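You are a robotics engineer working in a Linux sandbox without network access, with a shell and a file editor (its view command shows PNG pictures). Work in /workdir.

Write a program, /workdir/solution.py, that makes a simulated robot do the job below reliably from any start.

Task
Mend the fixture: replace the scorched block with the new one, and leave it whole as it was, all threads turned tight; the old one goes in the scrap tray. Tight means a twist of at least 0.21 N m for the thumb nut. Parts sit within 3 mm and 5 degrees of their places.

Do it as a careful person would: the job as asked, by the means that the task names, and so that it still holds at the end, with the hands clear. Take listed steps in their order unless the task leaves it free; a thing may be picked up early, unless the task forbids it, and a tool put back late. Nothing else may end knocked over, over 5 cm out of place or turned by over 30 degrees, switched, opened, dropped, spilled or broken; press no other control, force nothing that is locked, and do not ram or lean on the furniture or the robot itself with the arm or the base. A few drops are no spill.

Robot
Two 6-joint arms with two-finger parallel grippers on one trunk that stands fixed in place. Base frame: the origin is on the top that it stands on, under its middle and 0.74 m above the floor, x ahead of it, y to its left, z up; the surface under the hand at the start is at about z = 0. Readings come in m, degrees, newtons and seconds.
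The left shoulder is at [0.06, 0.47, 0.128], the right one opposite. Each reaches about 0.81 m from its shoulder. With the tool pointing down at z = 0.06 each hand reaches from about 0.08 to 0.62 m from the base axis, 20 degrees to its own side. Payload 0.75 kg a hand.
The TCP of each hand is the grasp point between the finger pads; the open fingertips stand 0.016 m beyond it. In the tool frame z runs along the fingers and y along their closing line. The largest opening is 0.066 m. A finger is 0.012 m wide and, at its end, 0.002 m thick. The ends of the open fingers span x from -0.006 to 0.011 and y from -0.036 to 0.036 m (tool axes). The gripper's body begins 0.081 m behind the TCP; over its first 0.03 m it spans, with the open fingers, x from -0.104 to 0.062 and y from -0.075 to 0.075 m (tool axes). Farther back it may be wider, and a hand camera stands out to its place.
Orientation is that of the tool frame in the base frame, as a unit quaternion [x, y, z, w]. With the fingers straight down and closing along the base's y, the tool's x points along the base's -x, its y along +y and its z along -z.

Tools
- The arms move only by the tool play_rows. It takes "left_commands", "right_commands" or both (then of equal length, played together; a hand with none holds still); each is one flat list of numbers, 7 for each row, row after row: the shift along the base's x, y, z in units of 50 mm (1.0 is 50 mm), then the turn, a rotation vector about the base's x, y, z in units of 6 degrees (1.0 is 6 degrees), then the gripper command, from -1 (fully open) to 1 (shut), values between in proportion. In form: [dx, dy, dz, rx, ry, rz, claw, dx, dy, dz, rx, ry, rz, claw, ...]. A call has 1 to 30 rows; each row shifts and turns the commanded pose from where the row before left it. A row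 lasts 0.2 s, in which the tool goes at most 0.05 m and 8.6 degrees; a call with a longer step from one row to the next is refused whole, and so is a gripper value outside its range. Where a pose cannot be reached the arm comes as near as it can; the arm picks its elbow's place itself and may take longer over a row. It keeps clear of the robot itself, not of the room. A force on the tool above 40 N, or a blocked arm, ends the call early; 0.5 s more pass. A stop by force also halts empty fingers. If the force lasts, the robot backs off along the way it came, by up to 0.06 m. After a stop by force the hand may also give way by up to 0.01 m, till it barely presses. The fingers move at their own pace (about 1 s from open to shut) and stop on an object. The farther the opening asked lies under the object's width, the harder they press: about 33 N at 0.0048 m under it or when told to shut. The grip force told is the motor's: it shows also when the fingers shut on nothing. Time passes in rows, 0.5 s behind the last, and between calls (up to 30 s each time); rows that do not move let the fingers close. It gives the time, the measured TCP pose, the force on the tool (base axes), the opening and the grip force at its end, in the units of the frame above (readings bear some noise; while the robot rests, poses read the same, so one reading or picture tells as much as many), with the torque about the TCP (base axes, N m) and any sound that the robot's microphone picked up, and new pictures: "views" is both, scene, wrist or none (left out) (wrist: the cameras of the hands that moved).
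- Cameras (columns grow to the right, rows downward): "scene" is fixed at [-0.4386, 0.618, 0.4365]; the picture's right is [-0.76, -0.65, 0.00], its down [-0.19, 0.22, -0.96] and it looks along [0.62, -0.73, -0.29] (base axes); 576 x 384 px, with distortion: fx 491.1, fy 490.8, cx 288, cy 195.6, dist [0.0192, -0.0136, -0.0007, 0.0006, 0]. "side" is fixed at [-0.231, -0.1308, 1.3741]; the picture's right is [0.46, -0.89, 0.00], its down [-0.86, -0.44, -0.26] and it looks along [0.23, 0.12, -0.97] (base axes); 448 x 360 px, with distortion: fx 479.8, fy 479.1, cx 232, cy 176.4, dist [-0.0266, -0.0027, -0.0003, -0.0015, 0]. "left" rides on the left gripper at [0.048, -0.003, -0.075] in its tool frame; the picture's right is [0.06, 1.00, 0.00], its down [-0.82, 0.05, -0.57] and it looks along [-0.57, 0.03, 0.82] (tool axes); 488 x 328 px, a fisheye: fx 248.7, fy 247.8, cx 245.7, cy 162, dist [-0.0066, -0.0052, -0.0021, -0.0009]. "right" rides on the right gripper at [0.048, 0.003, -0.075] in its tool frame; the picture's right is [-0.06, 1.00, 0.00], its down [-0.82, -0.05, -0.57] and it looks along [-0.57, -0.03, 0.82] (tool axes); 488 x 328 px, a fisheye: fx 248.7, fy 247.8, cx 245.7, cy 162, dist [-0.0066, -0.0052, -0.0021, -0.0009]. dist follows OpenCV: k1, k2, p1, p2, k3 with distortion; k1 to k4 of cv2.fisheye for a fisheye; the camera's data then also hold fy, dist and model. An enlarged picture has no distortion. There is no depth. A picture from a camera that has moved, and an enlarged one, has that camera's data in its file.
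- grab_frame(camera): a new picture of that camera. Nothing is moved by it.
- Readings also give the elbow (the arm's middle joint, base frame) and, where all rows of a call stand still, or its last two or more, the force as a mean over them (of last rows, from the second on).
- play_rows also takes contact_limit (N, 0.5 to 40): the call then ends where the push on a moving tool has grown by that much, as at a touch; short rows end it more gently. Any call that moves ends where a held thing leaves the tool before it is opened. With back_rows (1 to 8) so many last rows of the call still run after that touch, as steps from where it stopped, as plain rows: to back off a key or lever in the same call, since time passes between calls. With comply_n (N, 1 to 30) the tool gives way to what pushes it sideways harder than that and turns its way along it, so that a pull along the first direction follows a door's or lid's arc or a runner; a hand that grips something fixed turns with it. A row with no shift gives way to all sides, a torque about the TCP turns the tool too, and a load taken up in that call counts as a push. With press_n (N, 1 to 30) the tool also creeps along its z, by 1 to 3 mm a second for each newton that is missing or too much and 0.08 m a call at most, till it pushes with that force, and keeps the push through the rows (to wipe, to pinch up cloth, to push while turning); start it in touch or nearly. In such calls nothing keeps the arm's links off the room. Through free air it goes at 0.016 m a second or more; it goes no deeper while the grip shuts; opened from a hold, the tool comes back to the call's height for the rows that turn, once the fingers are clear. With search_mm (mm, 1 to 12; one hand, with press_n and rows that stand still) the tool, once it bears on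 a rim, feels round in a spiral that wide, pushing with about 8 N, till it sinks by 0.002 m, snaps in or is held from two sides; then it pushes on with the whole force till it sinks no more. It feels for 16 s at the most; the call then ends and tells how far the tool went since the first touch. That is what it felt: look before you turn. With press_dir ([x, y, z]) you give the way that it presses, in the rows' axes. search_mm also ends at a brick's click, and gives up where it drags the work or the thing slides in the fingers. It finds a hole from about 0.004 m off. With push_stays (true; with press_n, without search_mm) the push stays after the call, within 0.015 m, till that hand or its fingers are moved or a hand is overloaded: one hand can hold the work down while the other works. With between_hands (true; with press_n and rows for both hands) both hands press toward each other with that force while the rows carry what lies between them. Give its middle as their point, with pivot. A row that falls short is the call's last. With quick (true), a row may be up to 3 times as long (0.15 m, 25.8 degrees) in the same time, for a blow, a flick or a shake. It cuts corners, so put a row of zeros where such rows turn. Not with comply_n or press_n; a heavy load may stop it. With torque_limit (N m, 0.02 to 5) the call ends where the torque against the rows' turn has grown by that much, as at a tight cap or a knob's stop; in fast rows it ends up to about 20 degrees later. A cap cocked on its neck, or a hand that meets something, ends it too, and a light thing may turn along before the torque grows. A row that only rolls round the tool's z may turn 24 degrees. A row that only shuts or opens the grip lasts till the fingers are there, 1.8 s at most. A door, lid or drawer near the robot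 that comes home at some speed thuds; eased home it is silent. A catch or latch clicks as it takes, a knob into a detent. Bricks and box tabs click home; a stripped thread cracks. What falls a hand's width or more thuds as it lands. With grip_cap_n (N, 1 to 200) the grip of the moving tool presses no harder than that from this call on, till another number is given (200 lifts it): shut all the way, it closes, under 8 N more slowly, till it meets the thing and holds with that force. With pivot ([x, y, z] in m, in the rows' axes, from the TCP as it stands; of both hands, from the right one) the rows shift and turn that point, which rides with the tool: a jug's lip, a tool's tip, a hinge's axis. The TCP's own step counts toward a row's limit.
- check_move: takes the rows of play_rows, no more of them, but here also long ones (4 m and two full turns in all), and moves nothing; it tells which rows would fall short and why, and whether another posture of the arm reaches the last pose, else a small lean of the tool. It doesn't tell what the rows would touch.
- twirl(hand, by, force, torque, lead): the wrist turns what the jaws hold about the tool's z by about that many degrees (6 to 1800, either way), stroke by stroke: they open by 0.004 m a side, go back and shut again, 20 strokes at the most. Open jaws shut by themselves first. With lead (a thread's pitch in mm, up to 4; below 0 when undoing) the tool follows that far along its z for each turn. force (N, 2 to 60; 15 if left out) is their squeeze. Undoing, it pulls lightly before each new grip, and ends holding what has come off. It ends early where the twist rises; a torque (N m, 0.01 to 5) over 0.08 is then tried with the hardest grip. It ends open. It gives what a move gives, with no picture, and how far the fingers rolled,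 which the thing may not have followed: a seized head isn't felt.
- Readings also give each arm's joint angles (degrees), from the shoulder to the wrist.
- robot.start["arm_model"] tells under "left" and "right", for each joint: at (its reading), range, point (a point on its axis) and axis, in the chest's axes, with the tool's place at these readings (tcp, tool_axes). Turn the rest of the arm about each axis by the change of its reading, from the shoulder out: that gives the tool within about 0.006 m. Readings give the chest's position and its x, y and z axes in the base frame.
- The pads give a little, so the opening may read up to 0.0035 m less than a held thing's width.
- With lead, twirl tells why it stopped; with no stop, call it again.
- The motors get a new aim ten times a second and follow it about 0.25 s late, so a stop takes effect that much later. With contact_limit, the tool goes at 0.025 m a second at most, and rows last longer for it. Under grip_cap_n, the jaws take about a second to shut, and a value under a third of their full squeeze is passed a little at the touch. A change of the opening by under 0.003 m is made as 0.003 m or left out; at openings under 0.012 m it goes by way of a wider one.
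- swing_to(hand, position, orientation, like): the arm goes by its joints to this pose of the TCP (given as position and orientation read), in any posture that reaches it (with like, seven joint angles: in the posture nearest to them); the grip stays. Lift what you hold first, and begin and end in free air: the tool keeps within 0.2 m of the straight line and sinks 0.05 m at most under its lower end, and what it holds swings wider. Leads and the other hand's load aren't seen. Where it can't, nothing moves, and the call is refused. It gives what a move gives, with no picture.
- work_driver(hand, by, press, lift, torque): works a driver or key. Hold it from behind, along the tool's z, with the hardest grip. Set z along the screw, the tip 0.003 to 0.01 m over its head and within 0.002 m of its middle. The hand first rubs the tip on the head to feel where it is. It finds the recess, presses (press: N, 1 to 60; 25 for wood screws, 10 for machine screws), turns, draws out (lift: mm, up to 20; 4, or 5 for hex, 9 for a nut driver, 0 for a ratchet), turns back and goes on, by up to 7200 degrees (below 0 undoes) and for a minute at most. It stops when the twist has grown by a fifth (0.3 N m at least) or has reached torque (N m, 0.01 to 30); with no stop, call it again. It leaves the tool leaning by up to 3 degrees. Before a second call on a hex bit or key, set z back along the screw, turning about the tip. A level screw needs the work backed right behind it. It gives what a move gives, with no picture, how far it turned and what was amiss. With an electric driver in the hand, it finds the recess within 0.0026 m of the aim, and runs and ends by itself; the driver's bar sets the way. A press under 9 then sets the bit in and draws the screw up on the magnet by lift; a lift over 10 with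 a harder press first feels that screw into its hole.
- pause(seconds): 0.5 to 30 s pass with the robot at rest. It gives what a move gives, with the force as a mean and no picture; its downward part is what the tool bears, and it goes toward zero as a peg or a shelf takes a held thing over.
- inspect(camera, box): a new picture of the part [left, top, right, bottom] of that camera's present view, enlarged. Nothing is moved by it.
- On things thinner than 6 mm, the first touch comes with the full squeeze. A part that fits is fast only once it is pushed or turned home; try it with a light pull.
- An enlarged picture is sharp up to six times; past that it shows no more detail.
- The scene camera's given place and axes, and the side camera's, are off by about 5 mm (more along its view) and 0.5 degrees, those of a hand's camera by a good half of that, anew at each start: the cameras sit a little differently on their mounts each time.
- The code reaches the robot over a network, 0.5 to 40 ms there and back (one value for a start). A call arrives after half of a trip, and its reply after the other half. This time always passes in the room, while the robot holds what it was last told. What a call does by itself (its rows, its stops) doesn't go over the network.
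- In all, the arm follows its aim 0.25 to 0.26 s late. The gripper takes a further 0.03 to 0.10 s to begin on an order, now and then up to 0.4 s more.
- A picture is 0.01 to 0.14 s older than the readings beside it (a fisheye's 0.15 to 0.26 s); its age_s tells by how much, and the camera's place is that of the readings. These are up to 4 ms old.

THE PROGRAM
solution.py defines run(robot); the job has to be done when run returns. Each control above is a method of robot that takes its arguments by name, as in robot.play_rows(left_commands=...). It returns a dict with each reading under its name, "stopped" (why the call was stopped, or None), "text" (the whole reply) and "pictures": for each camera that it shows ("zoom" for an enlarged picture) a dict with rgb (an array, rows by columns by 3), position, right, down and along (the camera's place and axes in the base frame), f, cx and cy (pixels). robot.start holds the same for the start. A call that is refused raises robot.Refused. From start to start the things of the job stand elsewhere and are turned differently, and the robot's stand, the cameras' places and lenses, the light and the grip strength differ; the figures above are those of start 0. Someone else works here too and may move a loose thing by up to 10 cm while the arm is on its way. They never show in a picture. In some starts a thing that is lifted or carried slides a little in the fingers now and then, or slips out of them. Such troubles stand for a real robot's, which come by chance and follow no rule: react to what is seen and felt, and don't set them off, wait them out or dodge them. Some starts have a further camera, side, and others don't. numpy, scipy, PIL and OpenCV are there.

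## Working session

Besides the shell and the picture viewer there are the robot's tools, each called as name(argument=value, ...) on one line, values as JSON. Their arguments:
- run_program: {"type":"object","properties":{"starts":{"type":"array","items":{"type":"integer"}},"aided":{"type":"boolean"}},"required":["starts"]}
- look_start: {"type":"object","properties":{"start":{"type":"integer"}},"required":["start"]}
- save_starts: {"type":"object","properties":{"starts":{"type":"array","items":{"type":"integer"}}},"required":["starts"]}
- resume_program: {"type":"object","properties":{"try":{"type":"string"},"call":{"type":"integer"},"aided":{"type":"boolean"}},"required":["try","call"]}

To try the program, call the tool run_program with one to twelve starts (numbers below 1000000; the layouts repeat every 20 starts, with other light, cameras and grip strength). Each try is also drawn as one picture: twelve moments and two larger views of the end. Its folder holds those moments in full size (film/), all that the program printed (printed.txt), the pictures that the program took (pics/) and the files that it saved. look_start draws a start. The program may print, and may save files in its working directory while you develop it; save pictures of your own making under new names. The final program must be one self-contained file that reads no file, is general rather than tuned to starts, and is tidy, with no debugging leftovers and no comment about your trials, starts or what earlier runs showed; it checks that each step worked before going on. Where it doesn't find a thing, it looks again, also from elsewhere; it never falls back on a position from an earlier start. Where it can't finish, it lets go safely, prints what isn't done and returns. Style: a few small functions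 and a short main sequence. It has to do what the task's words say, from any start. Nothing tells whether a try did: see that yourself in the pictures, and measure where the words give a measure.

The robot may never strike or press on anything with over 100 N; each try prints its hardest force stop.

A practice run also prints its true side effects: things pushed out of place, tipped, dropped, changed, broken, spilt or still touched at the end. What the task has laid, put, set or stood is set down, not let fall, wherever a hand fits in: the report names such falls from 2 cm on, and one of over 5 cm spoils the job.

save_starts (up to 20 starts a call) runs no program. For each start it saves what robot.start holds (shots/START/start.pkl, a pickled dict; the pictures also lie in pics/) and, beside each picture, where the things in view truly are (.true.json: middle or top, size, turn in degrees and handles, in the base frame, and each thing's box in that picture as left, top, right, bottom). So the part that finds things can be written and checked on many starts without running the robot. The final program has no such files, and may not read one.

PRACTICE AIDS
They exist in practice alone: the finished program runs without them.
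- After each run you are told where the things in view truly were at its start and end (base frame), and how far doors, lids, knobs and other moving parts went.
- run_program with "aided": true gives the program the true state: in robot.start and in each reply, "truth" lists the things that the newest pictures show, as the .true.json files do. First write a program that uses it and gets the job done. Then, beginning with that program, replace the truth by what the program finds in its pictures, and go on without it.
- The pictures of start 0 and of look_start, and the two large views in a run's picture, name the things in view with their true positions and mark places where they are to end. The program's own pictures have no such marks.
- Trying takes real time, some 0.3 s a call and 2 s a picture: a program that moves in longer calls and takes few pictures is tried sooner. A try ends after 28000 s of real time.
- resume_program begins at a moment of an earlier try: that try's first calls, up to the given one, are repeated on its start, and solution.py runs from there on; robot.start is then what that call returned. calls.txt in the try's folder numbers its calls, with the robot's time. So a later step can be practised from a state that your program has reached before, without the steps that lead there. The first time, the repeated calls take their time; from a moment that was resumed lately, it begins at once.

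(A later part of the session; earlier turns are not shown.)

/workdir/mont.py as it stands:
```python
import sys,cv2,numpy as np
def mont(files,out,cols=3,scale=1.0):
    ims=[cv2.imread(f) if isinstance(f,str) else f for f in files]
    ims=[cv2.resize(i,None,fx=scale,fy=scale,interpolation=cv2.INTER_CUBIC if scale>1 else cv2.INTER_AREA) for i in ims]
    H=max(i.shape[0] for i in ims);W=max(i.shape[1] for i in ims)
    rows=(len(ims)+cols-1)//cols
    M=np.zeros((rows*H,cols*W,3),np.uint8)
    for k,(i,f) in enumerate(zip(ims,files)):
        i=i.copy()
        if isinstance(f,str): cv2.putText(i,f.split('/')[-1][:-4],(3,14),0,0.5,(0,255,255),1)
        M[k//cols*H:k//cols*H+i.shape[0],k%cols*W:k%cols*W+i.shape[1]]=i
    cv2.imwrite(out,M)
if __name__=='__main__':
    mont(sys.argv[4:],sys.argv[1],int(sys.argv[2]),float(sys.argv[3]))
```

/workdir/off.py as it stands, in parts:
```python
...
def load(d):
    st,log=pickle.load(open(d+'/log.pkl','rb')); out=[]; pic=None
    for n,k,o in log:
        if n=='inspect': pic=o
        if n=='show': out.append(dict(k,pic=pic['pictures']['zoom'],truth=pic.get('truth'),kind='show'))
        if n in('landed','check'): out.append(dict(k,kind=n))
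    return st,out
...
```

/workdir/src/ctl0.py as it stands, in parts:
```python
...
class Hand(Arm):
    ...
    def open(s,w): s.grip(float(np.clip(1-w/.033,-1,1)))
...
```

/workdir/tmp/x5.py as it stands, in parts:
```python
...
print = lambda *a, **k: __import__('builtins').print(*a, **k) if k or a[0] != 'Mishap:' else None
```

View /workdir/tmp/m.png

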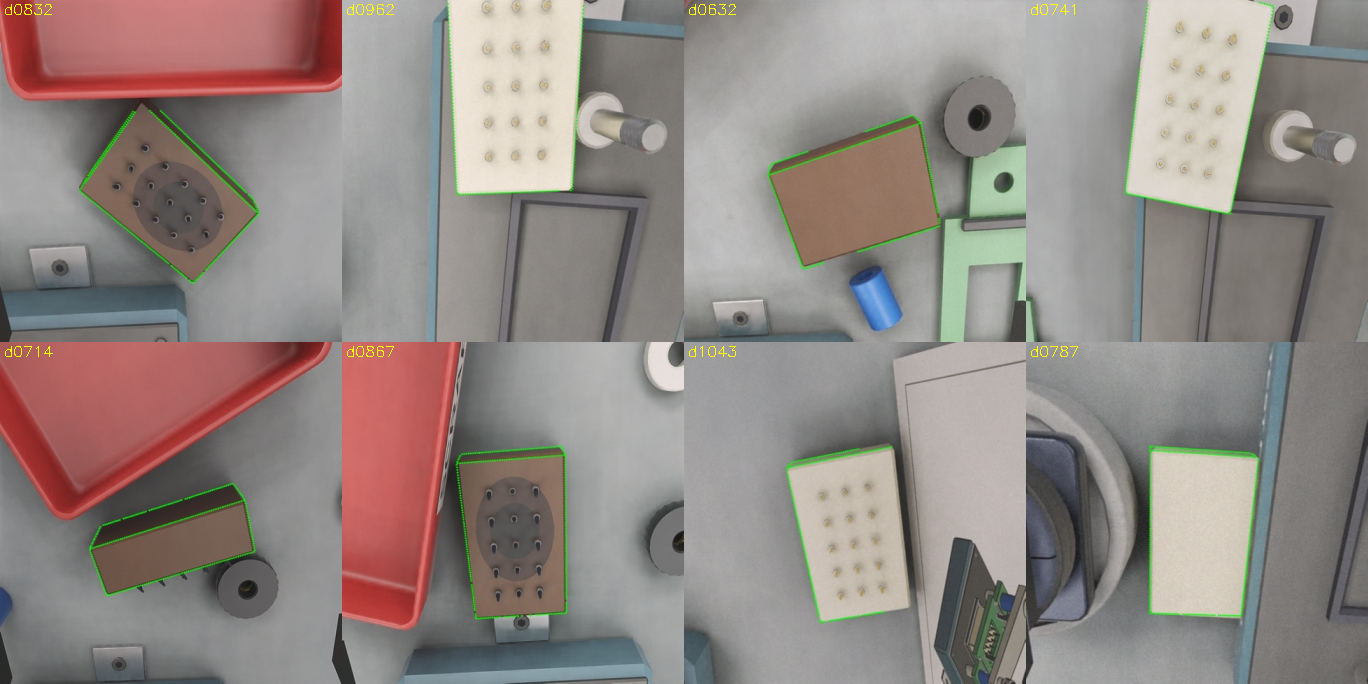

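```bash
cd /workdir; sh() { echo "== $1"; awk -v a=$2 -v b=$3 '$1>=a && $1<=b' runs/019_start$1/out.txt | grep -v -e 'TEXT stops' -e '=====' -e STOPPED -e ' spot' | cut -c1-135; }; sh 452 778 791; sh 442 299 312; sh 442 641 656; sh 445 614 631;  sh 445 643 655; sh 459 549 570
```

```text
== 452
 779   891  chosen right 0.000 [ 267.1 -178.   194.9] lean 0 heading -90 refused 0
 781   894    glide [  96.4  171.8 -107.1] miss [-0.1 -0.4 -0.3] z 194.5 F [-1.8, -3.6, -1.2]
 783   895  identify scorched block match 0.60 gain 312 [ 205.8 -168.9  -23.3] tilt 87 from [ 267.1 -163.    14.9]
 785   899  identify scorched block match 0.60 gain 213 [ 190.7 -172.9 -118. ] tilt 89 from [ 205.8 -168.9  -23.3]
 786   899  chosen right -1.366 [ 190.7 -170.7 -113.8] lean 4 heading -88 refused 0
 788   903    glide [-76.2   4.  -20. ] miss [-0.3  1.1  0.7] z 175.7 F [1.9, 4.0, 0.3]
 790   907    glide [   0.5   -0.5 -209.4] miss [ 8.1 12.8 71.9] z 38.0 F [1.3, 1.5, 3.9]
 790   907 MISHAP stopped in row 11 (right hand): the force on the tool passed its limit at 58 N (the readings are from after the stop)
 791   907     truth scorched block [0.21, -0.165, 0.016] 91.0 0 [0.0, 0.031]
== 442
 300   382  identify bridge match 0.82 gain 655 [ 102.9 -151.9    8.5] tilt 162 from [ 103.2 -151.8    8.8]
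 301   382  chosen right -2.593 [ 120.9 -228.3   22.3] lean 30 heading -65 refused 0
 303   387    glide [ 13.5 -78.7  -5.2] miss [-0.   1.7  2.6] z 188.3 F [0.6, 2.0, 2.0]
 305   390    glide [  1.3   3.3 -89.1] miss [ 0.6 -0.5  0.6] z 99.5 F [-0.3, 0.2, 2.7]
 307   391  measure bridge 0.67 moved [1.1 1.1 0.5] [-0.6  0.  -0.2] at [  95.3 -153.8   37.6]
 308   392    glide [  0.2   1.3 -54.8] miss [-0.5 -0.8 -0.2] z 44.1 F [0.7, -0.1, 2.6]
 310   394  measure bridge 0.70 moved [ 1.6 -0.   1.7] [-0.6  0.7 -0.5] at [  96.8 -154.1   39.2]
 311   395    glide [  4.8  12.5 -19.6] miss [-1.1 -3.3  2.7] z 27.1 F [-1.7, -3.5, 5.9]
 311   395 MISHAP stopped in row 4 (right hand): the force on the tool passed its limit at 40 N (the readings are from after the stop);
 312   395     truth pressure bridge [0.104, -0.153, 0.023] -74.0 163 [0.0, 0.045]
== 442
 642   745    glide [ 10.5 119.9  -7.7] miss [ 0.3  1.4 -0.8] z 175.2 F [-1.9, -8.0, -2.0]
 644   748    glide [ -2.6  -4.9 -76.9] miss [ 0.1  0.  -0.3] z 97.8 F [0.0, 1.1, 1.3]
 646   749  measure plate 0.86 moved [-0.4 -0.4  0.4] [ 0.8 -0.3 -0.4] at [  49.  -101.1   13.7]
 647   750    glide [ -0.1  -0.5 -54. ] miss [ 0.8 -0.5  1.5] z 45.0 F [-0.1, 0.7, 2.6]
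 649   752  measure plate 0.81 moved [ 0.6 -0.6  0.2] [ 0.7 -0.2  0.1] at [  49.7 -101.6   13.9]
 650   753    glide [ -6.1  -8.6 -23.8] miss [ 0.  -0.5 -1.6] z 19.4 F [1.3, 5.9, -1.2]
 651   754    glide [-0.   0.5  1.6] miss [ 0.1 -0.5  0.3] z 21.3 F [-0.9, -2.2, -1.5]
 653   758    glide [  0.    0.  298.7] miss [ -0.1   1.5 -81.2] z 239.8 F [-1.7, -8.7, -4.3]
 653   758 MISHAP the right arm has fallen short
 654   758     truth nest plate [0.089, -0.051, 0.15] -125.0 107 [0.068, 0.233]
 655   762    glide [ 0.   0.  81.3] miss [ -0.3   5.3 -89.2] z 231.9 F [1.8, 9.9, 1.7]
 655   762 MISHAP the right arm has fallen short
 656   762     truth nest plate [0.089, -0.045, 0.142] -126.0 107 [0.06, 0.225]
== 445
 614   685  identify plate match 0.95 gain 474 [73.  42.6  5.1] tilt 1 from [73.  42.5  5.1]
 616   685  chosen left -2.427 [ 74.  123.3  20. ] lean 35 heading 88 refused 1
 618   689    glide [-0.5 85.7 -7.5] miss [-1.   0.4  2.4] z 178.5 F [0.3, -3.9, 1.0]
 620   692    glide [  1.1  -6.3 -82.9] miss [ 0.6 -0.  -0.4] z 95.1 F [-0.3, -0.8, 3.0]
 622   693  measure plate 0.96 moved [ 3.2  0.2 -0.7] [-1.1  0.7  0.3] at [76.3 42.8  0.4]
 623   694    glide [  1.9   0.3 -55. ] miss [-0.6 -0.4  0.8] z 40.7 F [0.3, -1.2, 2.4]
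 625   696  measure plate 0.89 moved [ 1.6  0.6 -0.3] [-0.9  0.4  0.2] at [77.9 43.5  0.2]
 626   697    glide [  1.8 -13.6 -21.2] miss [-1.  -0.6  0.5] z 19.6 F [0.2, 3.3, 1.6]
 627   698    glide [ 1.   0.6 -0.5] miss [-0.3 -0.7  0.7] z 19.8 F [-0.1, -3.1, -0.5]
 629   702    glide [  0.   0. 159.] miss [ 1.2 -0.2 -4.8] z 173.8 F [-0.1, -1.2, 0.2]
 629   702 MISHAP stopped in row 8 (left hand): the held thing left the tool; the commanded pose is now the measured one
 630   702     truth nest plate [0.077, 0.043, 0.057] -90.0 34 [0.005, 0.109]
== 445
 643   717    glide [-8.6 56.8 -8.1] miss [ 0.3 -1.4  0.5] z 175.0 F [1.2, -5.6, 1.0]
 645   719    glide [0.4 0.8 4.6] miss [-0.5 -0.1 -1.3] z 177.6 F [-0.7, 1.7, -1.9]
 647   720  measure plate 0.90 moved [ 0.3 -0.1  0.8] [0.2 0.1 0. ] at [80.2 51.8 51.5]
 648   721    glide [  0.7   0.1 -53.2] miss [-0.  -2.4 -0.5] z 124.2 F [0.2, -0.2, 2.1]
 650   722  measure plate 0.92 moved [ 0.9 -0.1 -0.5] [ 0.2 -0.  -0. ] at [81.  51.7 51. ]
 651   724    glide [  1.    0.9 -24.7] miss [ 0.5 -0.8 -0.5] z 98.7 F [0.1, 0.1, 2.5]
 653   726    glide [  0.    0.  155.6] miss [   0.4   -5.5 -136.5] z 116.2 F [0.1, 1.5, 4.7]
 653   726 MISHAP stopped in row 3 (left hand): the force on the tool passed its limit at 42 N (the readings are from after the stop); 
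 654   726     truth nest plate [0.077, 0.039, 0.063] -90.0 42 [0.002, 0.124]
 655   728    glide [  0.    0.  137.8] miss [   0.2   -5.  -122.4] z 131.6 F [0.7, -1.8, 6.4]
 655   728 MISHAP stopped in row 4 (left hand): the force on the tool passed its limit at 40 N (the readings are from after the stop); 
== 459
 549   630  identify plate match 0.91 gain 208 [88.3 94.3 10.8] tilt 179 from [88.4 94.4 10.1]
 551   632  identify plate match 0.91 gain 283 [88.5 94.7 12.2] tilt 177 from [88.3 94.3 10.8]
 553   632  chosen left -2.194 [ 87.4 170.9  22.6] lean 34 heading 89 refused 1
 555   636    glide [ -1.3  80.8 -12.6] miss [1.4 0.5 1.8] z 178.2 F [0.2, -3.6, 0.6]
 557   639    glide [ -0.5  -6.5 -79.4] miss [-0.6  1.   0.4] z 98.7 F [-0.4, 0.4, 2.0]
 559   640  measure plate 0.93 moved [ 1.3  0.4 -2.5] [-1.9  1.   0.3] at [89.6 94.9 13.7]
 560   641    glide [  1.5  -1.  -57.7] miss [-0.2  0.5  1. ] z 41.8 F [-0.7, -0.1, 2.6]
 562   642  measure plate 0.83 moved [ 2.5  0.2 -0.4] [-1.9  0.6  0.1] at [92.  95.  13.3]
 563   644    glide [  3.1 -14.6 -21.9] miss [ 3.9  2.6 -0. ] z 19.7 F [-3.9, 17.2, 17.7]
 564   645    glide [-3.9 -2.6  0. ] miss [ 2.5  2.2 -0.6] z 19.1 F [-1.6, 14.7, 18.2]
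 564   645 MISHAP the left hand has met something
 565   645     truth nest plate [0.088, 0.092, 0.007] -89.0 180 [0.0, 0.013]
 566   646    glide [  0.    0.  157.8] miss [   0.4    0.1 -158.2] z 18.7 F [-0.6, 10.4, 10.3]
 566   646 MISHAP the left arm has fallen short
 567   646     truth nest plate [0.088, 0.092, 0.007] -89.0 180 [0.0, 0.013]
 568   647    glide [  0.    0.  158.1] miss [  -2.3   -0.7 -157.6] z 19.3 F [0.8, 3.3, 5.0]
 568   647 MISHAP stopped in row 1 (left hand): the force on the tool passed its limit at 54 N (the readings are from after the stop); 
 569   647     truth nest plate [0.088, 0.092, 0.007] -89.0 180 [0.0, 0.013]
 570   649    glide [  0.    0.  157.6] miss [-0.1  2.6  1.2] z 178.0 F [0.0, -1.0, -2.9]
```

```bash
cd /workdir; sh() { echo "== $1"; awk -v a=$2 -v b=$3 '$1>=a && $1<=b' runs/019_start$1/out.txt | grep -v -e 'TEXT stops' -e '=====' -e STOPPED -e ' spot' | cut -c1-135; }; sh 450 622 653; python3 - <<'E'
import pickle
for d,ns in (('450',(637,638,639,640,642,648,650,652)),('459',(563,564,566,568,570))):
  st,log=pickle.load(open('runs/019_start%s/log.pkl'%d,'rb'))
  for name,k,o in log:
    if k.get('n') in ns and o and 't' in o: print(name,k['n'],o['t'],len(k.get('left_commands',[]))//7,o['left_position'],o['left_joint angles'],o['left_force'],o['left_torque'],o['left_gripper_width'],o['stopped'],[l for l in o['text'].split('\n') if not l.startswith(('left_','right_','chest','t:','truth'))])
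E
python3 mont.py tmp/m.png 3 0.8 runs/019_start450/d0635.jpg runs/019_start450/s0641.jpg runs/019_start459/d0562.jpg runs/019_start459/s0565.jpg runs/019_start442/d0310.jpg runs/019_start442/s0312.jpg
```

```text
== 450
 622   705    glide [-1.8 -0.8 -3.9] miss [2.1 0.5 1.7] z 45.3 F [-1.0, -0.4, 2.2]
 623   706    glide [-2.1 -0.5 -4.2] miss [2.  0.5 1.5] z 42.7 F [0.1, -1.3, 3.2]
 624   707    glide [-2.  -0.5 -4. ] miss [1.8 0.8 0.7] z 39.4 F [-0.2, -1.2, 3.0]
 625   708    glide [-1.8 -0.8 -3.2] miss [1.7 0.3 0.2] z 36.4 F [-0.5, 0.0, 3.8]
 626   708    glide [-1.7 -0.3 -2.7] miss [1.4 0.3 1.2] z 34.9 F [0.4, -1.2, 1.6]
 627   710    glide [-1.4 -0.3 -3.7] miss [ 1.2 -0.1  0.4] z 31.5 F [0.1, -1.0, 3.3]
 628   710    glide [-1.2  0.1 -2.9] miss [0.8 0.1 0.3] z 28.9 F [-0.8, -0.8, 3.7]
 629   711    glide [-0.8 -0.1 -2.8] miss [ 1.   0.6 -0.3] z 25.8 F [-0.5, 0.0, 3.3]
 630   712    glide [-1.  -0.6 -2.2] miss [1.2 0.3 0.3] z 23.9 F [0.7, -1.1, 3.4]
 631   713    glide [-1.2 -0.3 -2.8] miss [0.9 0.3 0.5] z 21.6 F [-0.6, -1.0, 2.9]
 632   714    glide [-0.9 -0.3 -3. ] miss [0.4 0.6 0.8] z 19.4 F [-0.6, -2.1, 4.2]
 633   715    glide [-0.4 -0.6 -3.3] miss [ 0.2 -0.3  2.7] z 18.8 F [0.1, 5.7, 13.6]
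 636   718    glide [ 0.3 23.4 26. ] miss [-0.  -0.   1.2] z 46.3 F [1.4, -3.8, -1.6]
 638   719  measure plate 0.36 moved [ 3.9 -6.7  4.9] [-1.2 -1.6  0.3] at [ 83.9 123.   82. ]
 639   719     truth nest plate [0.081, 0.229, 0.007] -89.0 180 [0.0, 0.013]
 640   721    glide [  0.    0.  129.1] miss [   0.5    1.2 -116.7] z 58.6 F [-1.8, 1.1, 0.2]
 640   721 MISHAP the left arm has fallen short
 641   721     truth nest plate [0.081, 0.229, 0.007] -89.0 180 [0.0, 0.013]
 642   722    glide [  0.    0.  116.8] miss [   0.9   -0.6 -116.2] z 59.2 F [-0.4, 2.1, 0.3]
 642   722 MISHAP the left arm has fallen short
 643   722     truth nest plate [0.081, 0.229, 0.007] -89.0 180 [0.0, 0.013]
 644   723    glide [  0.    0.  116.2] miss [   0.6   -1.9 -116.1] z 59.3 F [0.5, 1.2, -0.1]
 644   723 MISHAP the left arm has fallen short
 645   723     truth nest plate [0.081, 0.229, 0.007] -89.0 180 [0.0, 0.013]
 646   724    glide [  0.   0. 116.] miss [   0.7   -0.8 -117.8] z 57.6 F [-0.7, 0.2, 0.3]
 646   724 MISHAP the left arm has fallen short
 647   724     truth nest plate [0.081, 0.229, 0.007] -89.0 180 [0.0, 0.013]
 648   726    glide [  0.    0.  117.8] miss [  -0.7  -14.5 -150. ] z 25.3 F [-2.4, 7.6, 29.3]
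 648   726 MISHAP the left arm has fallen short
 649   726     truth nest plate [0.081, 0.221, 0.014] -89.0 171 [-0.005, 0.033]
 650   726    glide [  0.    0.  149.6] miss [   1.4   -5.7 -149.3] z 25.7 F [0.9, -2.0, 0.1]
 650   726 MISHAP stopped in row 2 (left hand): the force on the tool passed its limit at 43 N (the readings are from after the stop); 
 651   726     truth nest plate [0.083, 0.214, 0.007] -90.0 180 [0.0, 0.013]
 651   726 RESULT FAILED plate
 652   729    glide [  0.    0.  149.1] miss [0.2 4.5 0.5] z 175.4 F [0.6, -0.4, -2.9]
pause 637 719.1 0 [0.079, 0.1796, 0.0485] [82.9, -16.4, 0.0, 158.3, 128.9, 6.3, -140.8] [0.9, -3.1, -0.4] [-0.13, 0.09, -0.04] 0.0475 None []
play_rows 640 721.1 8 [0.0791, 0.1817, 0.0601] [83.0, -20.0, 0.0, 157.6, 81.1, 4.6, -91.8] [-1.8, 1.1, 0.2] [-0.03, -0.1, 0.07] 0.0475 None ["left hand out of reach, approached as far as the arm can: row 1 (row 1: the arm can't take that pose from this posture; short by 0.008 m and 0.0 degrees)", "left joints allow a turn about the tool's z of: [90.0, -270.0]"]
play_rows 642 721.9 8 [0.08, 0.1811, 0.0608] [82.9, -20.0, 0.0, 157.5, 83.4, 4.6, -95.2] [-0.4, 2.1, 0.3] [0.0, -0.1, 0.07] 0.0475 None ["left hand out of reach, approached as far as the arm can: row 1 (row 1: the arm can't take that pose from this posture; short by 0.044 m and 0.0 degrees)", "left joints allow a turn about the tool's z of: [80.0, -280.0]"]
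play_rows 648 725.5 8 [0.0817, 0.1628, 0.028] [82.3, -6.0, 0.0, 159.1, 163.2, 20.1, -175.7] [-2.4, 7.6, 29.3] [0.3, 0.05, 0.0] 0.0475 None ['left hand out of reach, approached as far as the arm can: row 2 (row 2: joint 6 at its end (1 is at the shoulder); short by 0.051 m and 1.0 degrees)', "left joints allow a turn about the tool's z of: [0.0, -350.0]"]
play_rows 650 726.4 11 [0.0831, 0.1572, 0.0284] [81.2, -4.4, 0.0, 159.0, 161.8, 23.6, -175.8] [0.9, -2.0, 0.1] [-0.11, -0.04, -0.09] 0.0475 stopped in row 2 (left hand): the force on the tool passed its limit at 43 N (the readings are from after the stop); the commanded pose is now the measured one ['left hand out of reach, approached as far as the arm can: row 1 (row 1: joint 6 at its end (1 is at the shoulder); short by 0.035 m and 1.0 degrees)', "left joints allow a turn about the tool's z of: [0.0, -350.0]", 'stops so far: 1, the hardest at 43 N', 'stopped in row 2 (left hand): the force on the tool passed its limit at 43 N (the readings are from after the stop); the commanded pose is now the measured one']
play_rows 652 729.0 9 [0.0838, 0.164, 0.1759] [81.4, -34.8, 0.0, 143.5, 15.0, 25.5, -26.0] [0.6, -0.4, -2.9] [-0.1, 0.02, 0.03] 0.0475 None ["left joints allow a turn about the tool's z of: [150.0, -200.0]", 'stops so far: 1, the hardest at 43 N']
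play_rows 563 643.9 4 [0.0797, 0.1626, 0.0239] [86.4, -7.2, 0.0, 152.5, 0.5, -0.7, -5.2] [-3.9, 17.2, 17.7] [0.37, 0.62, -0.39] 0.0574 None ["left joints allow a turn about the tool's z of: [180.0, -250.0]"]
play_rows 564 644.9 2 [0.0789, 0.1623, 0.0234] [86.5, -7.1, 0.0, 152.5, 4.9, -0.9, -9.8] [-1.6, 14.7, 18.2] [0.4, 0.65, -0.45] 0.0574 None ["left joints allow a turn about the tool's z of: [170.0, -250.0]"]
play_rows 566 645.6 9 [0.0792, 0.1624, 0.023] [86.5, -7.0, 0.0, 152.5, 8.1, -1.0, -12.8] [-0.6, 10.4, 10.3] [0.1, 0.41, -0.21] 0.057 None ["left hand out of reach, approached as far as the arm can: row 1 (row 1: the arm can't take that pose from this posture; short by 0.026 m and 1.0 degrees)", "left joints allow a turn about the tool's z of: [190.0, -270.0]"]
play_rows 568 646.6 11 [0.0778, 0.1619, 0.0235] [86.8, -7.0, 0.0, 152.8, 7.9, -1.8, -12.9] [0.8, 3.3, 5.0] [-0.04, 0.2, -0.09] 0.0567 stopped in row 1 (left hand): the force on the tool passed its limit at 54 N (the readings are from after the stop); the commanded pose is now the measured one ["left joints allow a turn about the tool's z of: [190.0, -210.0]", 'stops so far: 1, the hardest at 54 N', 'stopped in row 1 (left hand): the force on the tool passed its limit at 54 N (the readings are from after the stop); the commanded pose is now the measured one']
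play_rows 570 649.0 9 [0.0839, 0.1648, 0.183] [87.3, -31.0, 0.0, 134.9, -4.3, 40.0, -0.9] [0.0, -1.0, -2.9] [-0.14, -0.1, -0.01] 0.057 None ["left joints allow a turn about the tool's z of: [170.0, -170.0]", 'stops so far: 1, the hardest at 54 N'][ WARN:0@0.007] global loadsave.cpp:275 findDecoder imread_('runs/019_start450/d0635.jpg'): can't open/read file: check file path/integrity
Traceback (most recent call last):
  File "/workdir/mont.py", line 14, in <module>
    mont(sys.argv[4:],sys.argv[1],int(sys.argv[2]),float(sys.argv[3]))
    ~~~~^^^^^^^^^^^^^^^^^^^^^^^^^^^^^^^^^^^^^^^^^^^^^^^^^^^^^^^^^^^^^^
  File "/workdir/mont.py", line 4, in mont
    ims=[cv2.resize(i,None,fx=scale,fy=scale,interpolation=cv2.INTER_CUBIC if scale>1 else cv2.INTER_AREA) for i in ims]
         ~~~~~~~~~~^^^^^^^^^^^^^^^^^^^^^^^^^^^^^^^^^^^^^^^^^^^^^^^^^^^^^^^^^^^^^^^^^^^^^^^^^^^^^^^^^^^^^^^
cv2.error: OpenCV(4.12.0) /io/opencv/modules/imgproc/src/resize.cpp:4208: error: (-215:Assertion failed) !ssize.empty() in function 'resize'
```

View /workdir/tmp/m.png

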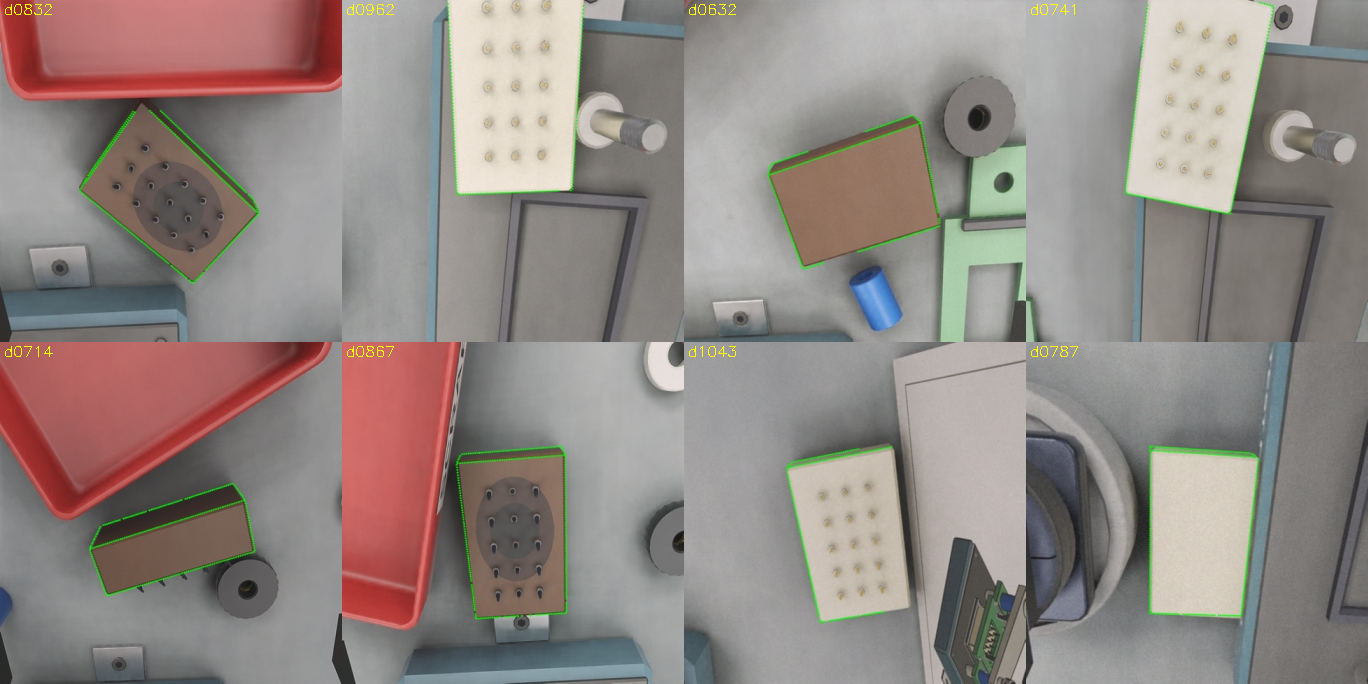

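```bash
cd /workdir; ls; wc -l p/*.py; cat build.py; cat ed.py
```

```text
ba0.py
ba1.py
build.py
col.py
dev.py
ed.py
lib0.py
lib1.py
mont.py
off.py
ov.py
p
p009
p011
p014
p016
p018
pics
plot.py
runs
shots
sm.py
solution.py
src
start0
t1.py
t10.py
t11.py
t12.py
t13.py
t14.py
t15.py
t16.py
t17.py
t18.py
t19.py
t2.py
t20.py
t21.py
t22.py
t23.py
t24.py
t25.py
t26.py
t27.py
t28.py
t29.py
t3.py
t30.py
t31.py
t32.py
t33.py
t34.py
t35.py
t36.py
t37.py
t5.py
t6.py
t7.py
t8.py
t9.py
tmp
tr.py
  100 p/a_geo.py
  165 p/b_model.py
  312 p/c_vis.py
  354 p/d_arm.py
  473 p/e_job.py
   55 p/z_dev.py
 1459 total
"""build.py dev | final | resume RUN N script.py"""
import sys,re,pickle,base64,zlib
src=''.join(open('p/'+f).read() for f in ('a_geo.py','b_model.py','c_vis.py','d_arm.py','e_job.py'))
if sys.argv[1]=='final': src=''.join(l for l in src.splitlines(True) if not l.rstrip().endswith('#D'))
else: src+=open('p/z_dev.py').read()
if sys.argv[1]=='dev' and len(sys.argv)>2: src+=open(sys.argv[2]).read()
if sys.argv[1]=='resume':
    st,log=pickle.load(open(f'runs/{sys.argv[2]}/log.pkl','rb'))
    c=[k for n,k,o in log if n=='check' and k['n']==int(sys.argv[3])][-1]
    src+='CHECK=%r\n'%base64.b64encode(zlib.compress(pickle.dumps(c)))+open(sys.argv[4]).read()
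open('solution.py','w').write(src); compile(src,'solution.py','exec'); print(len(src.splitlines()),'lines')
def sub(f,a,b):
    f='/workdir/p/'+f; s=open(f).read(); assert s.count(a)==1,(f,s.count(a),a); open(f,'w').write(s.replace(a,b))
def between(f,a,b,new):
    f='/workdir/p/'+f; s=open(f).read(); i=s.index(a); j=s.index(b,i) if b else len(s); open(f,'w').write(s[:i]+new+s[j:])
```

```bash
cd /workdir; cat p/a_geo.py p/b_model.py
```

```text
"""Mend the test fixture: strip it, swap the scorched block for the new one, build it up again.

The motors' readings are only roughly true. So each hand works out where it is, and where the
parts are, by fitting a model of the parts to the edges that its own camera sees.
Poses are 4 x 4 matrices in metres; the shapes of the parts are given in millimetres.
"""
from contextlib import suppress
from functools import lru_cache
from itertools import product

import cv2
import numpy as np
from numpy.linalg import inv, norm, solve
from scipy.spatial import ConvexHull
from scipy.spatial.transform import Rotation

MM, FAR = 1e-3, 1e3


class Mishap(Exception):
    """A step has not worked."""


# ---------------------------------------------------------------- poses

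def pose(place=(0, 0, 0), axes=np.eye(3)):
    T = np.eye(4)
    T[:3, 3], T[:3, :3] = place, axes
    return T


def turn(vector):
    return cv2.Rodrigues(np.asarray(vector, float))[0]


def yaw(degrees):
    return turn([0, 0, np.radians(degrees)])


def pitch(degrees):
    return turn([np.radians(degrees), 0, 0])


def heading(T):
    return np.degrees(np.arctan2(T[1, 0], T[0, 0]))


def raised(T, by):
    return pose([0, 0, by]) @ T


def at_height(T, z):
    return raised(T, z - T[2, 3])


def backed(T, by):
    return T @ pose([0, 0, -by])


def slant(cosine):
    return np.degrees(np.arccos(np.clip(cosine, -1, 1)))


def flat(T):
    """The same pose, standing level on the table."""
    return pose([T[0, 3], T[1, 3], 0], yaw(heading(T)))


def gap(A, B):
    """The shift and the rotation vector that lead from pose A to pose B."""
    return np.r_[B[:3, 3] - A[:3, 3], Rotation.from_matrix(B[:3, :3] @ A[:3, :3].T).as_rotvec()]


def nudge(d, pivot):
    """The motion that turns by d[3:] about the pivot and shifts by d[:3]."""
    R = turn(d[3:])
    return pose(pivot + d[:3] - R @ pivot, R)


def spread(across, up, tilt, twist):
    """How unsure a pose is, from millimetres and degrees."""
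    return np.r_[np.array([across, across, up]) * MM, np.radians([tilt, tilt, twist])] + 1e-6


def carry(T, points):
    return points @ T[:3, :3].T + T[:3, 3]


def unit(v):
    return v / (norm(v, axis=-1, keepdims=True) + 1e-12)


def first(items):
    return items[0]


def grid(xs, ys):
    return np.stack(np.meshgrid(xs, ys, [0.]), -1).reshape(-1, 3)


# ---------------------------------------------------------------- the parts

class Solid:
    """A convex body of one colour. Its marks lie along its edges, 1 mm apart: each holds its
    place, the step to the next one and, unless it looks blurred, the normals of the two faces."""

    def __init__(self, corners, colour, blurred=False):
        P = np.array(corners, float) * MM
        hull = ConvexHull(P)
        faces = hull.equations
        self.colour = np.array(colour, float)
        self.planes = faces[np.unique(faces.round(5), axis=0, return_index=True)[1]]
        self.middle = P.mean(0)
        self.radius = norm(P - self.middle, axis=1).max()
        marks = []
        for (i, k), j in np.ndenumerate(hull.neighbors):
            if j > i and faces[i, :3] @ faces[j, :3] < .9999:
                a, b = P[np.delete(hull.simplices[i], k)]
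                n = int(np.ceil(norm(b - a) / MM))
                marks += [[a + (b - a) * (m + .5) / n, (b - a) / n, *faces[[i, j], :3] * (not blurred)]
                          for m in range(n)]
        self.marks = np.array(marks)


def box(hx, hy, z0, z1, colour, x=0, y=0, bevel=0):
    cuts = np.unique(bevel * (1 - np.eye(3)), axis=0)
    return Solid([(x + i * (hx - a), y + j * (hy - b), z) for a, b, c in cuts
                  for i in SIDES for j in SIDES for z in (z0 + c, z1 - c)], colour)


def disc(r, z0, z1, colour, x=0, y=0, top=None, lean=0):
    angles = np.linspace(0, 2 * np.pi, 6 if r < 2 else 40 if 6 < r < 20 else 20, endpoint=False)
    return Solid([(middle + q * np.cos(a), y + q * np.sin(a), z)
                  for middle, q, z in ((x, r, z0), (x + lean, top or r, z1)) for a in angles], colour, r < 2)


def pin_block(colour, pins):
    return [box(22.8, 34.8, 0, 21.8, colour)] + [disc(1.8, 21.8, 31, pins, x, y, top=.8)
                                                 for x in (-10, 0, 10) for y in range(-22, 23, 11)]


def printed(y0, y1, z0, z1, colour, proud=1):
    """A patch on the leaflet's sloping face."""
    return Solid([(.728 * z - 96.5 - x, y, z) for x in (0, proud) for y in (y0, y1) for z in (z0, z1)], colour)


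def both(half):
    return half(-1) + half(1)


SIDES = (-1, 1)
TABLE, DARK, STEEL, WHITE = (160, 161, 162), (88, 88, 92), (165, 162, 158), (200, 196, 192)
GREEN, RED, GREY, UNKNOWN = (126, 166, 130), (180, 85, 85), (145, 145, 140), (np.nan,) * 3
POST, POST_TOP, RIM = 68, 139.7, 52.5
SHAPES = {
    "fixture": [box(64.8, 99.8, 0, 42, (122, 144, 153), bevel=4.9),
                box(60.7, 95.7, 42, 45, (120, 118, 115))] + both(lambda s: [
                    box(14.7, 12, 0, 3, (175, 170, 168), y=s * 109.5),
                    disc(4.3, 3, 5, DARK, y=s * 111.9),
                    box(29, 1.85, 45, RIM, DARK, y=s * 39.15),
                    box(1.85, 41, 45, RIM, DARK, x=s * 27.15),
                    disc(8.9, 45, 67, STEEL, y=s * POST),
                    disc(4, 67, 118, UNKNOWN, y=s * POST),
                    disc(4, 118, 138, STEEL, y=s * POST),
                    disc(4, 138, POST_TOP, STEEL, y=s * POST, top=3)]),
    "scorched block": pin_block((122, 92, 80), (70, 62, 60)),
    "new block": pin_block((212, 204, 180), (180, 165, 125)),
    "plate": both(lambda s: [box(6.8, 52.1, 0, 8, GREEN, x=s * 21.2),
                             box(16, 28.5, 0, 8, GREEN, y=s * 55.5),
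                             box(20, 2.7, 8, 12, DARK, y=s * 49.4),
                             disc(5, -.02, 8.02, (65, 95, 70), y=s * POST)]),
    "sleeve": [disc(9.95, 0, 30, (72, 104, 165)), disc(5.2, -.02, 30.02, (30, 42, 76))],
    "bridge": [box(18, 84, 24, 36, WHITE)] + both(lambda s: [
        disc(2.5, 0, 24, DARK, 11, s * 37, top=4),
        disc(2.5, 0, 24, DARK, -11, s * 37, top=4),
        disc(5, 23.98, 36.02, (110, 110, 108), y=s * POST)]),
    "collar": [disc(12.5, 0, 9, (210, 202, 197)), disc(4.5, -.02, 9.02, (100, 98, 92))],
    "nut": [disc(15.5, 5, 17, DARK), disc(9.3, 0, 5, (205, 178, 110)),
            disc(5.2, 16, 17.02, (45, 45, 45)), disc(3.8, -.02, 1, (45, 45, 45))],
    "tray": [box(62, 85, 0, 4, RED)] + both(lambda s: [box(1.5, 85, 0, 45, RED, x=s * 61),
                                                       box(62.5, 1.5, 0, 45, RED, y=s * 83.5)]),
    "leaflet": [Solid([(x, y, z) for y in (-215, 215) for x, z in ((-102, 0), (102, 0), (102, 275))], UNKNOWN)],
    "robot": [disc(48, 0, 40, UNKNOWN), disc(38, 40, 85, UNKNOWN), disc(24, 70, 470, UNKNOWN, lean=-200)]
    + both(lambda s: [disc(105, 0, 25, UNKNOWN, 60, s * 470), disc(58, 25, 170, UNKNOWN, 60, s * 470),
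                      box(80, 45, 0, 35, UNKNOWN, -60, s * 470), box(100, 300, -1, 1, UNKNOWN, -260, s * 300)]),
}
LEAFLET_FACE = [printed(-210, 210, 3, 255, (205, 198, 194), .5), printed(-154, -46, 12, 65, DARK),
                printed(64, 145, 15, 53, DARK), printed(109, 202, 156, 201, DARK),
                printed(-70, 205, 230, 245, GREY)] + [
    printed(y - 30, y + 30, z - 18, z + 18, GREY)
    for y, z in ((52, 170), (-51, 177), (-155, 172), (156, 98), (53, 98), (-51, 98))]
# The fingers as the camera sees them.
FINGERS = {s: [
    Solid([(x, s * y, 16) for x in (-2.3, 7.7) for y in (0, 1.5)]
          + [(x, s * y, -44) for x in (-24.8, 19.3) for y in (6.2, 28.3)], (55, 55, 55)),
    Solid([(x, s * y, z) for x, inner, z in ((27, 9, -25), (10, 17, -16), (30, 5, -70), (-40, 5, -70))
           for y in (inner, 60)] + [(-26, s * 6, -44), (-26, s * 60, -30)], UNKNOWN)] for s in SIDES}
# The width between the fingers, the TCP's height over the part's foot, and the height of
# that foot when the part first meets the posts or the rim of the pocket.
HANDLING = {"scorched block": (46, 26, RIM), "new block": (46, 26, RIM), "plate": (56, 17, POST_TOP),
            "sleeve": (20, 21, POST_TOP), "bridge": (36, 30, POST_TOP - 24),
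            "collar": (25, 17.5, POST_TOP), "nut": (31, 18.5, POST_TOP)}
# How else than upright a part may lie.
ON_END, OVERTURNED, ON_SIDE = pitch(90), pitch(180), turn([0, np.pi / 2, 0])
LIES = {"scorched block": (ON_END, OVERTURNED, ON_SIDE), "new block": (ON_END, OVERTURNED, ON_SIDE),
        "plate": (OVERTURNED,), "bridge": (OVERTURNED, ON_SIDE),
        "sleeve": (ON_END,), "collar": (ON_END,), "nut": (ON_END, OVERTURNED)}
# The fixture's parts from the bottom up, with the y and z of their seats.
STACK = [("scorched block", 0, 45), ("plate", 0, 67), ("sleeve", -POST, 75), ("sleeve", POST, 75),
         ("bridge", 0, 81), ("collar", POST, 117), ("collar", -POST, 117),
         ("nut", -POST, 126), ("nut", POST, 126)]
# The length of a nut's way on its thread, the wrist's sweep to either side, and the way per stroke.
THREAD, SWEEP, LEAD = 8 * MM, 155, 1.25 * MM * 310 / 360
SOFT, SWING = 4, 1.35  # in a grip of so many newtons a long part swings down by about so many radians
TIGHT = .36  # N m as read: the 0.21 asked for, the wrist's own friction and a margin


@lru_cache
def hand_points(opening):
    """Points all over the hand, in the tool's frame, when it is open that wide."""
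    def layer(x0, x1, y0, y1, z, n):
        return grid(np.linspace(x0, x1, n), np.linspace(y0, y1, n)) + [0, 0, z]
    inner = opening / MM / 2
    jaws = [layer(-3 - 36 * u, 8 + 22 * u, s * inner, s * (inner + 2 + 40 * u), 16 - 97 * u, 4)
            for s in SIDES for u in np.linspace(0, 1, 12)]
    palm = [layer(x0, x1, -y, y, z, n) for x0, x1, y in ((-39, 33, 75), (-104, 62, 28)) for z, n in ((-79, 14), (-145, 5))]
    return np.vstack(jaws + palm + [layer(-60, 60, -50, 50, z, 3) for z in (-200, -260)]) * MM


class Part:
    """A thing of the job: T is where it is believed to be, seat where it belongs.
    While it is lost, T is None and last is the place to begin the search at."""

    def __init__(self, name, seat=None, mounted=False):
        self.name, self.seat, self.mounted = name, seat, mounted
        self.T, self.last, self.berth = seat if mounted else None, None, None
        self.solids = SHAPES[name]
        self.points = np.vstack([solid.marks[::4, 0] for solid in self.solids])
        self.size = np.abs(self.points).max(0)
        self.middle = self.solids[0].middle * [0, 0, 1]
        self.round, self.long = name in ("sleeve", "collar", "nut"), name in ("plate", "bridge")
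        self.lies = [np.eye(3), *LIES.get(name, ())]
        self.symmetries = [yaw(a) @ pitch(b) for a in range(0, 360, 15 if self.round else 180)
                           for b in ((0, 180) if name in ("sleeve", "collar") else (0,))]
        self.width, self.hold, self.entry = np.array(HANDLING.get(name, (0, 0, 0))) * MM
        self.thickness = np.ptp(self.solids[0].marks[:, 0, 2]) if self.long else self.size[2]

    def posed(self, middle, axes):
        """The part's pose when its middle is at that place."""
        return pose(middle - axes @ self.middle, axes)

    def foot(self, T):
        """The height of the part's lowest point."""
        return carry(T, self.points)[:, 2].min()

    def lose(self):
        if self.T is not None:
            self.last = carry(self.T, self.middle)
        self.T, self.mounted = None, False


def bodies(parts, but=None):
    return [(part.solids, part.T) for part in parts if part.T is not None and part is not but]
```

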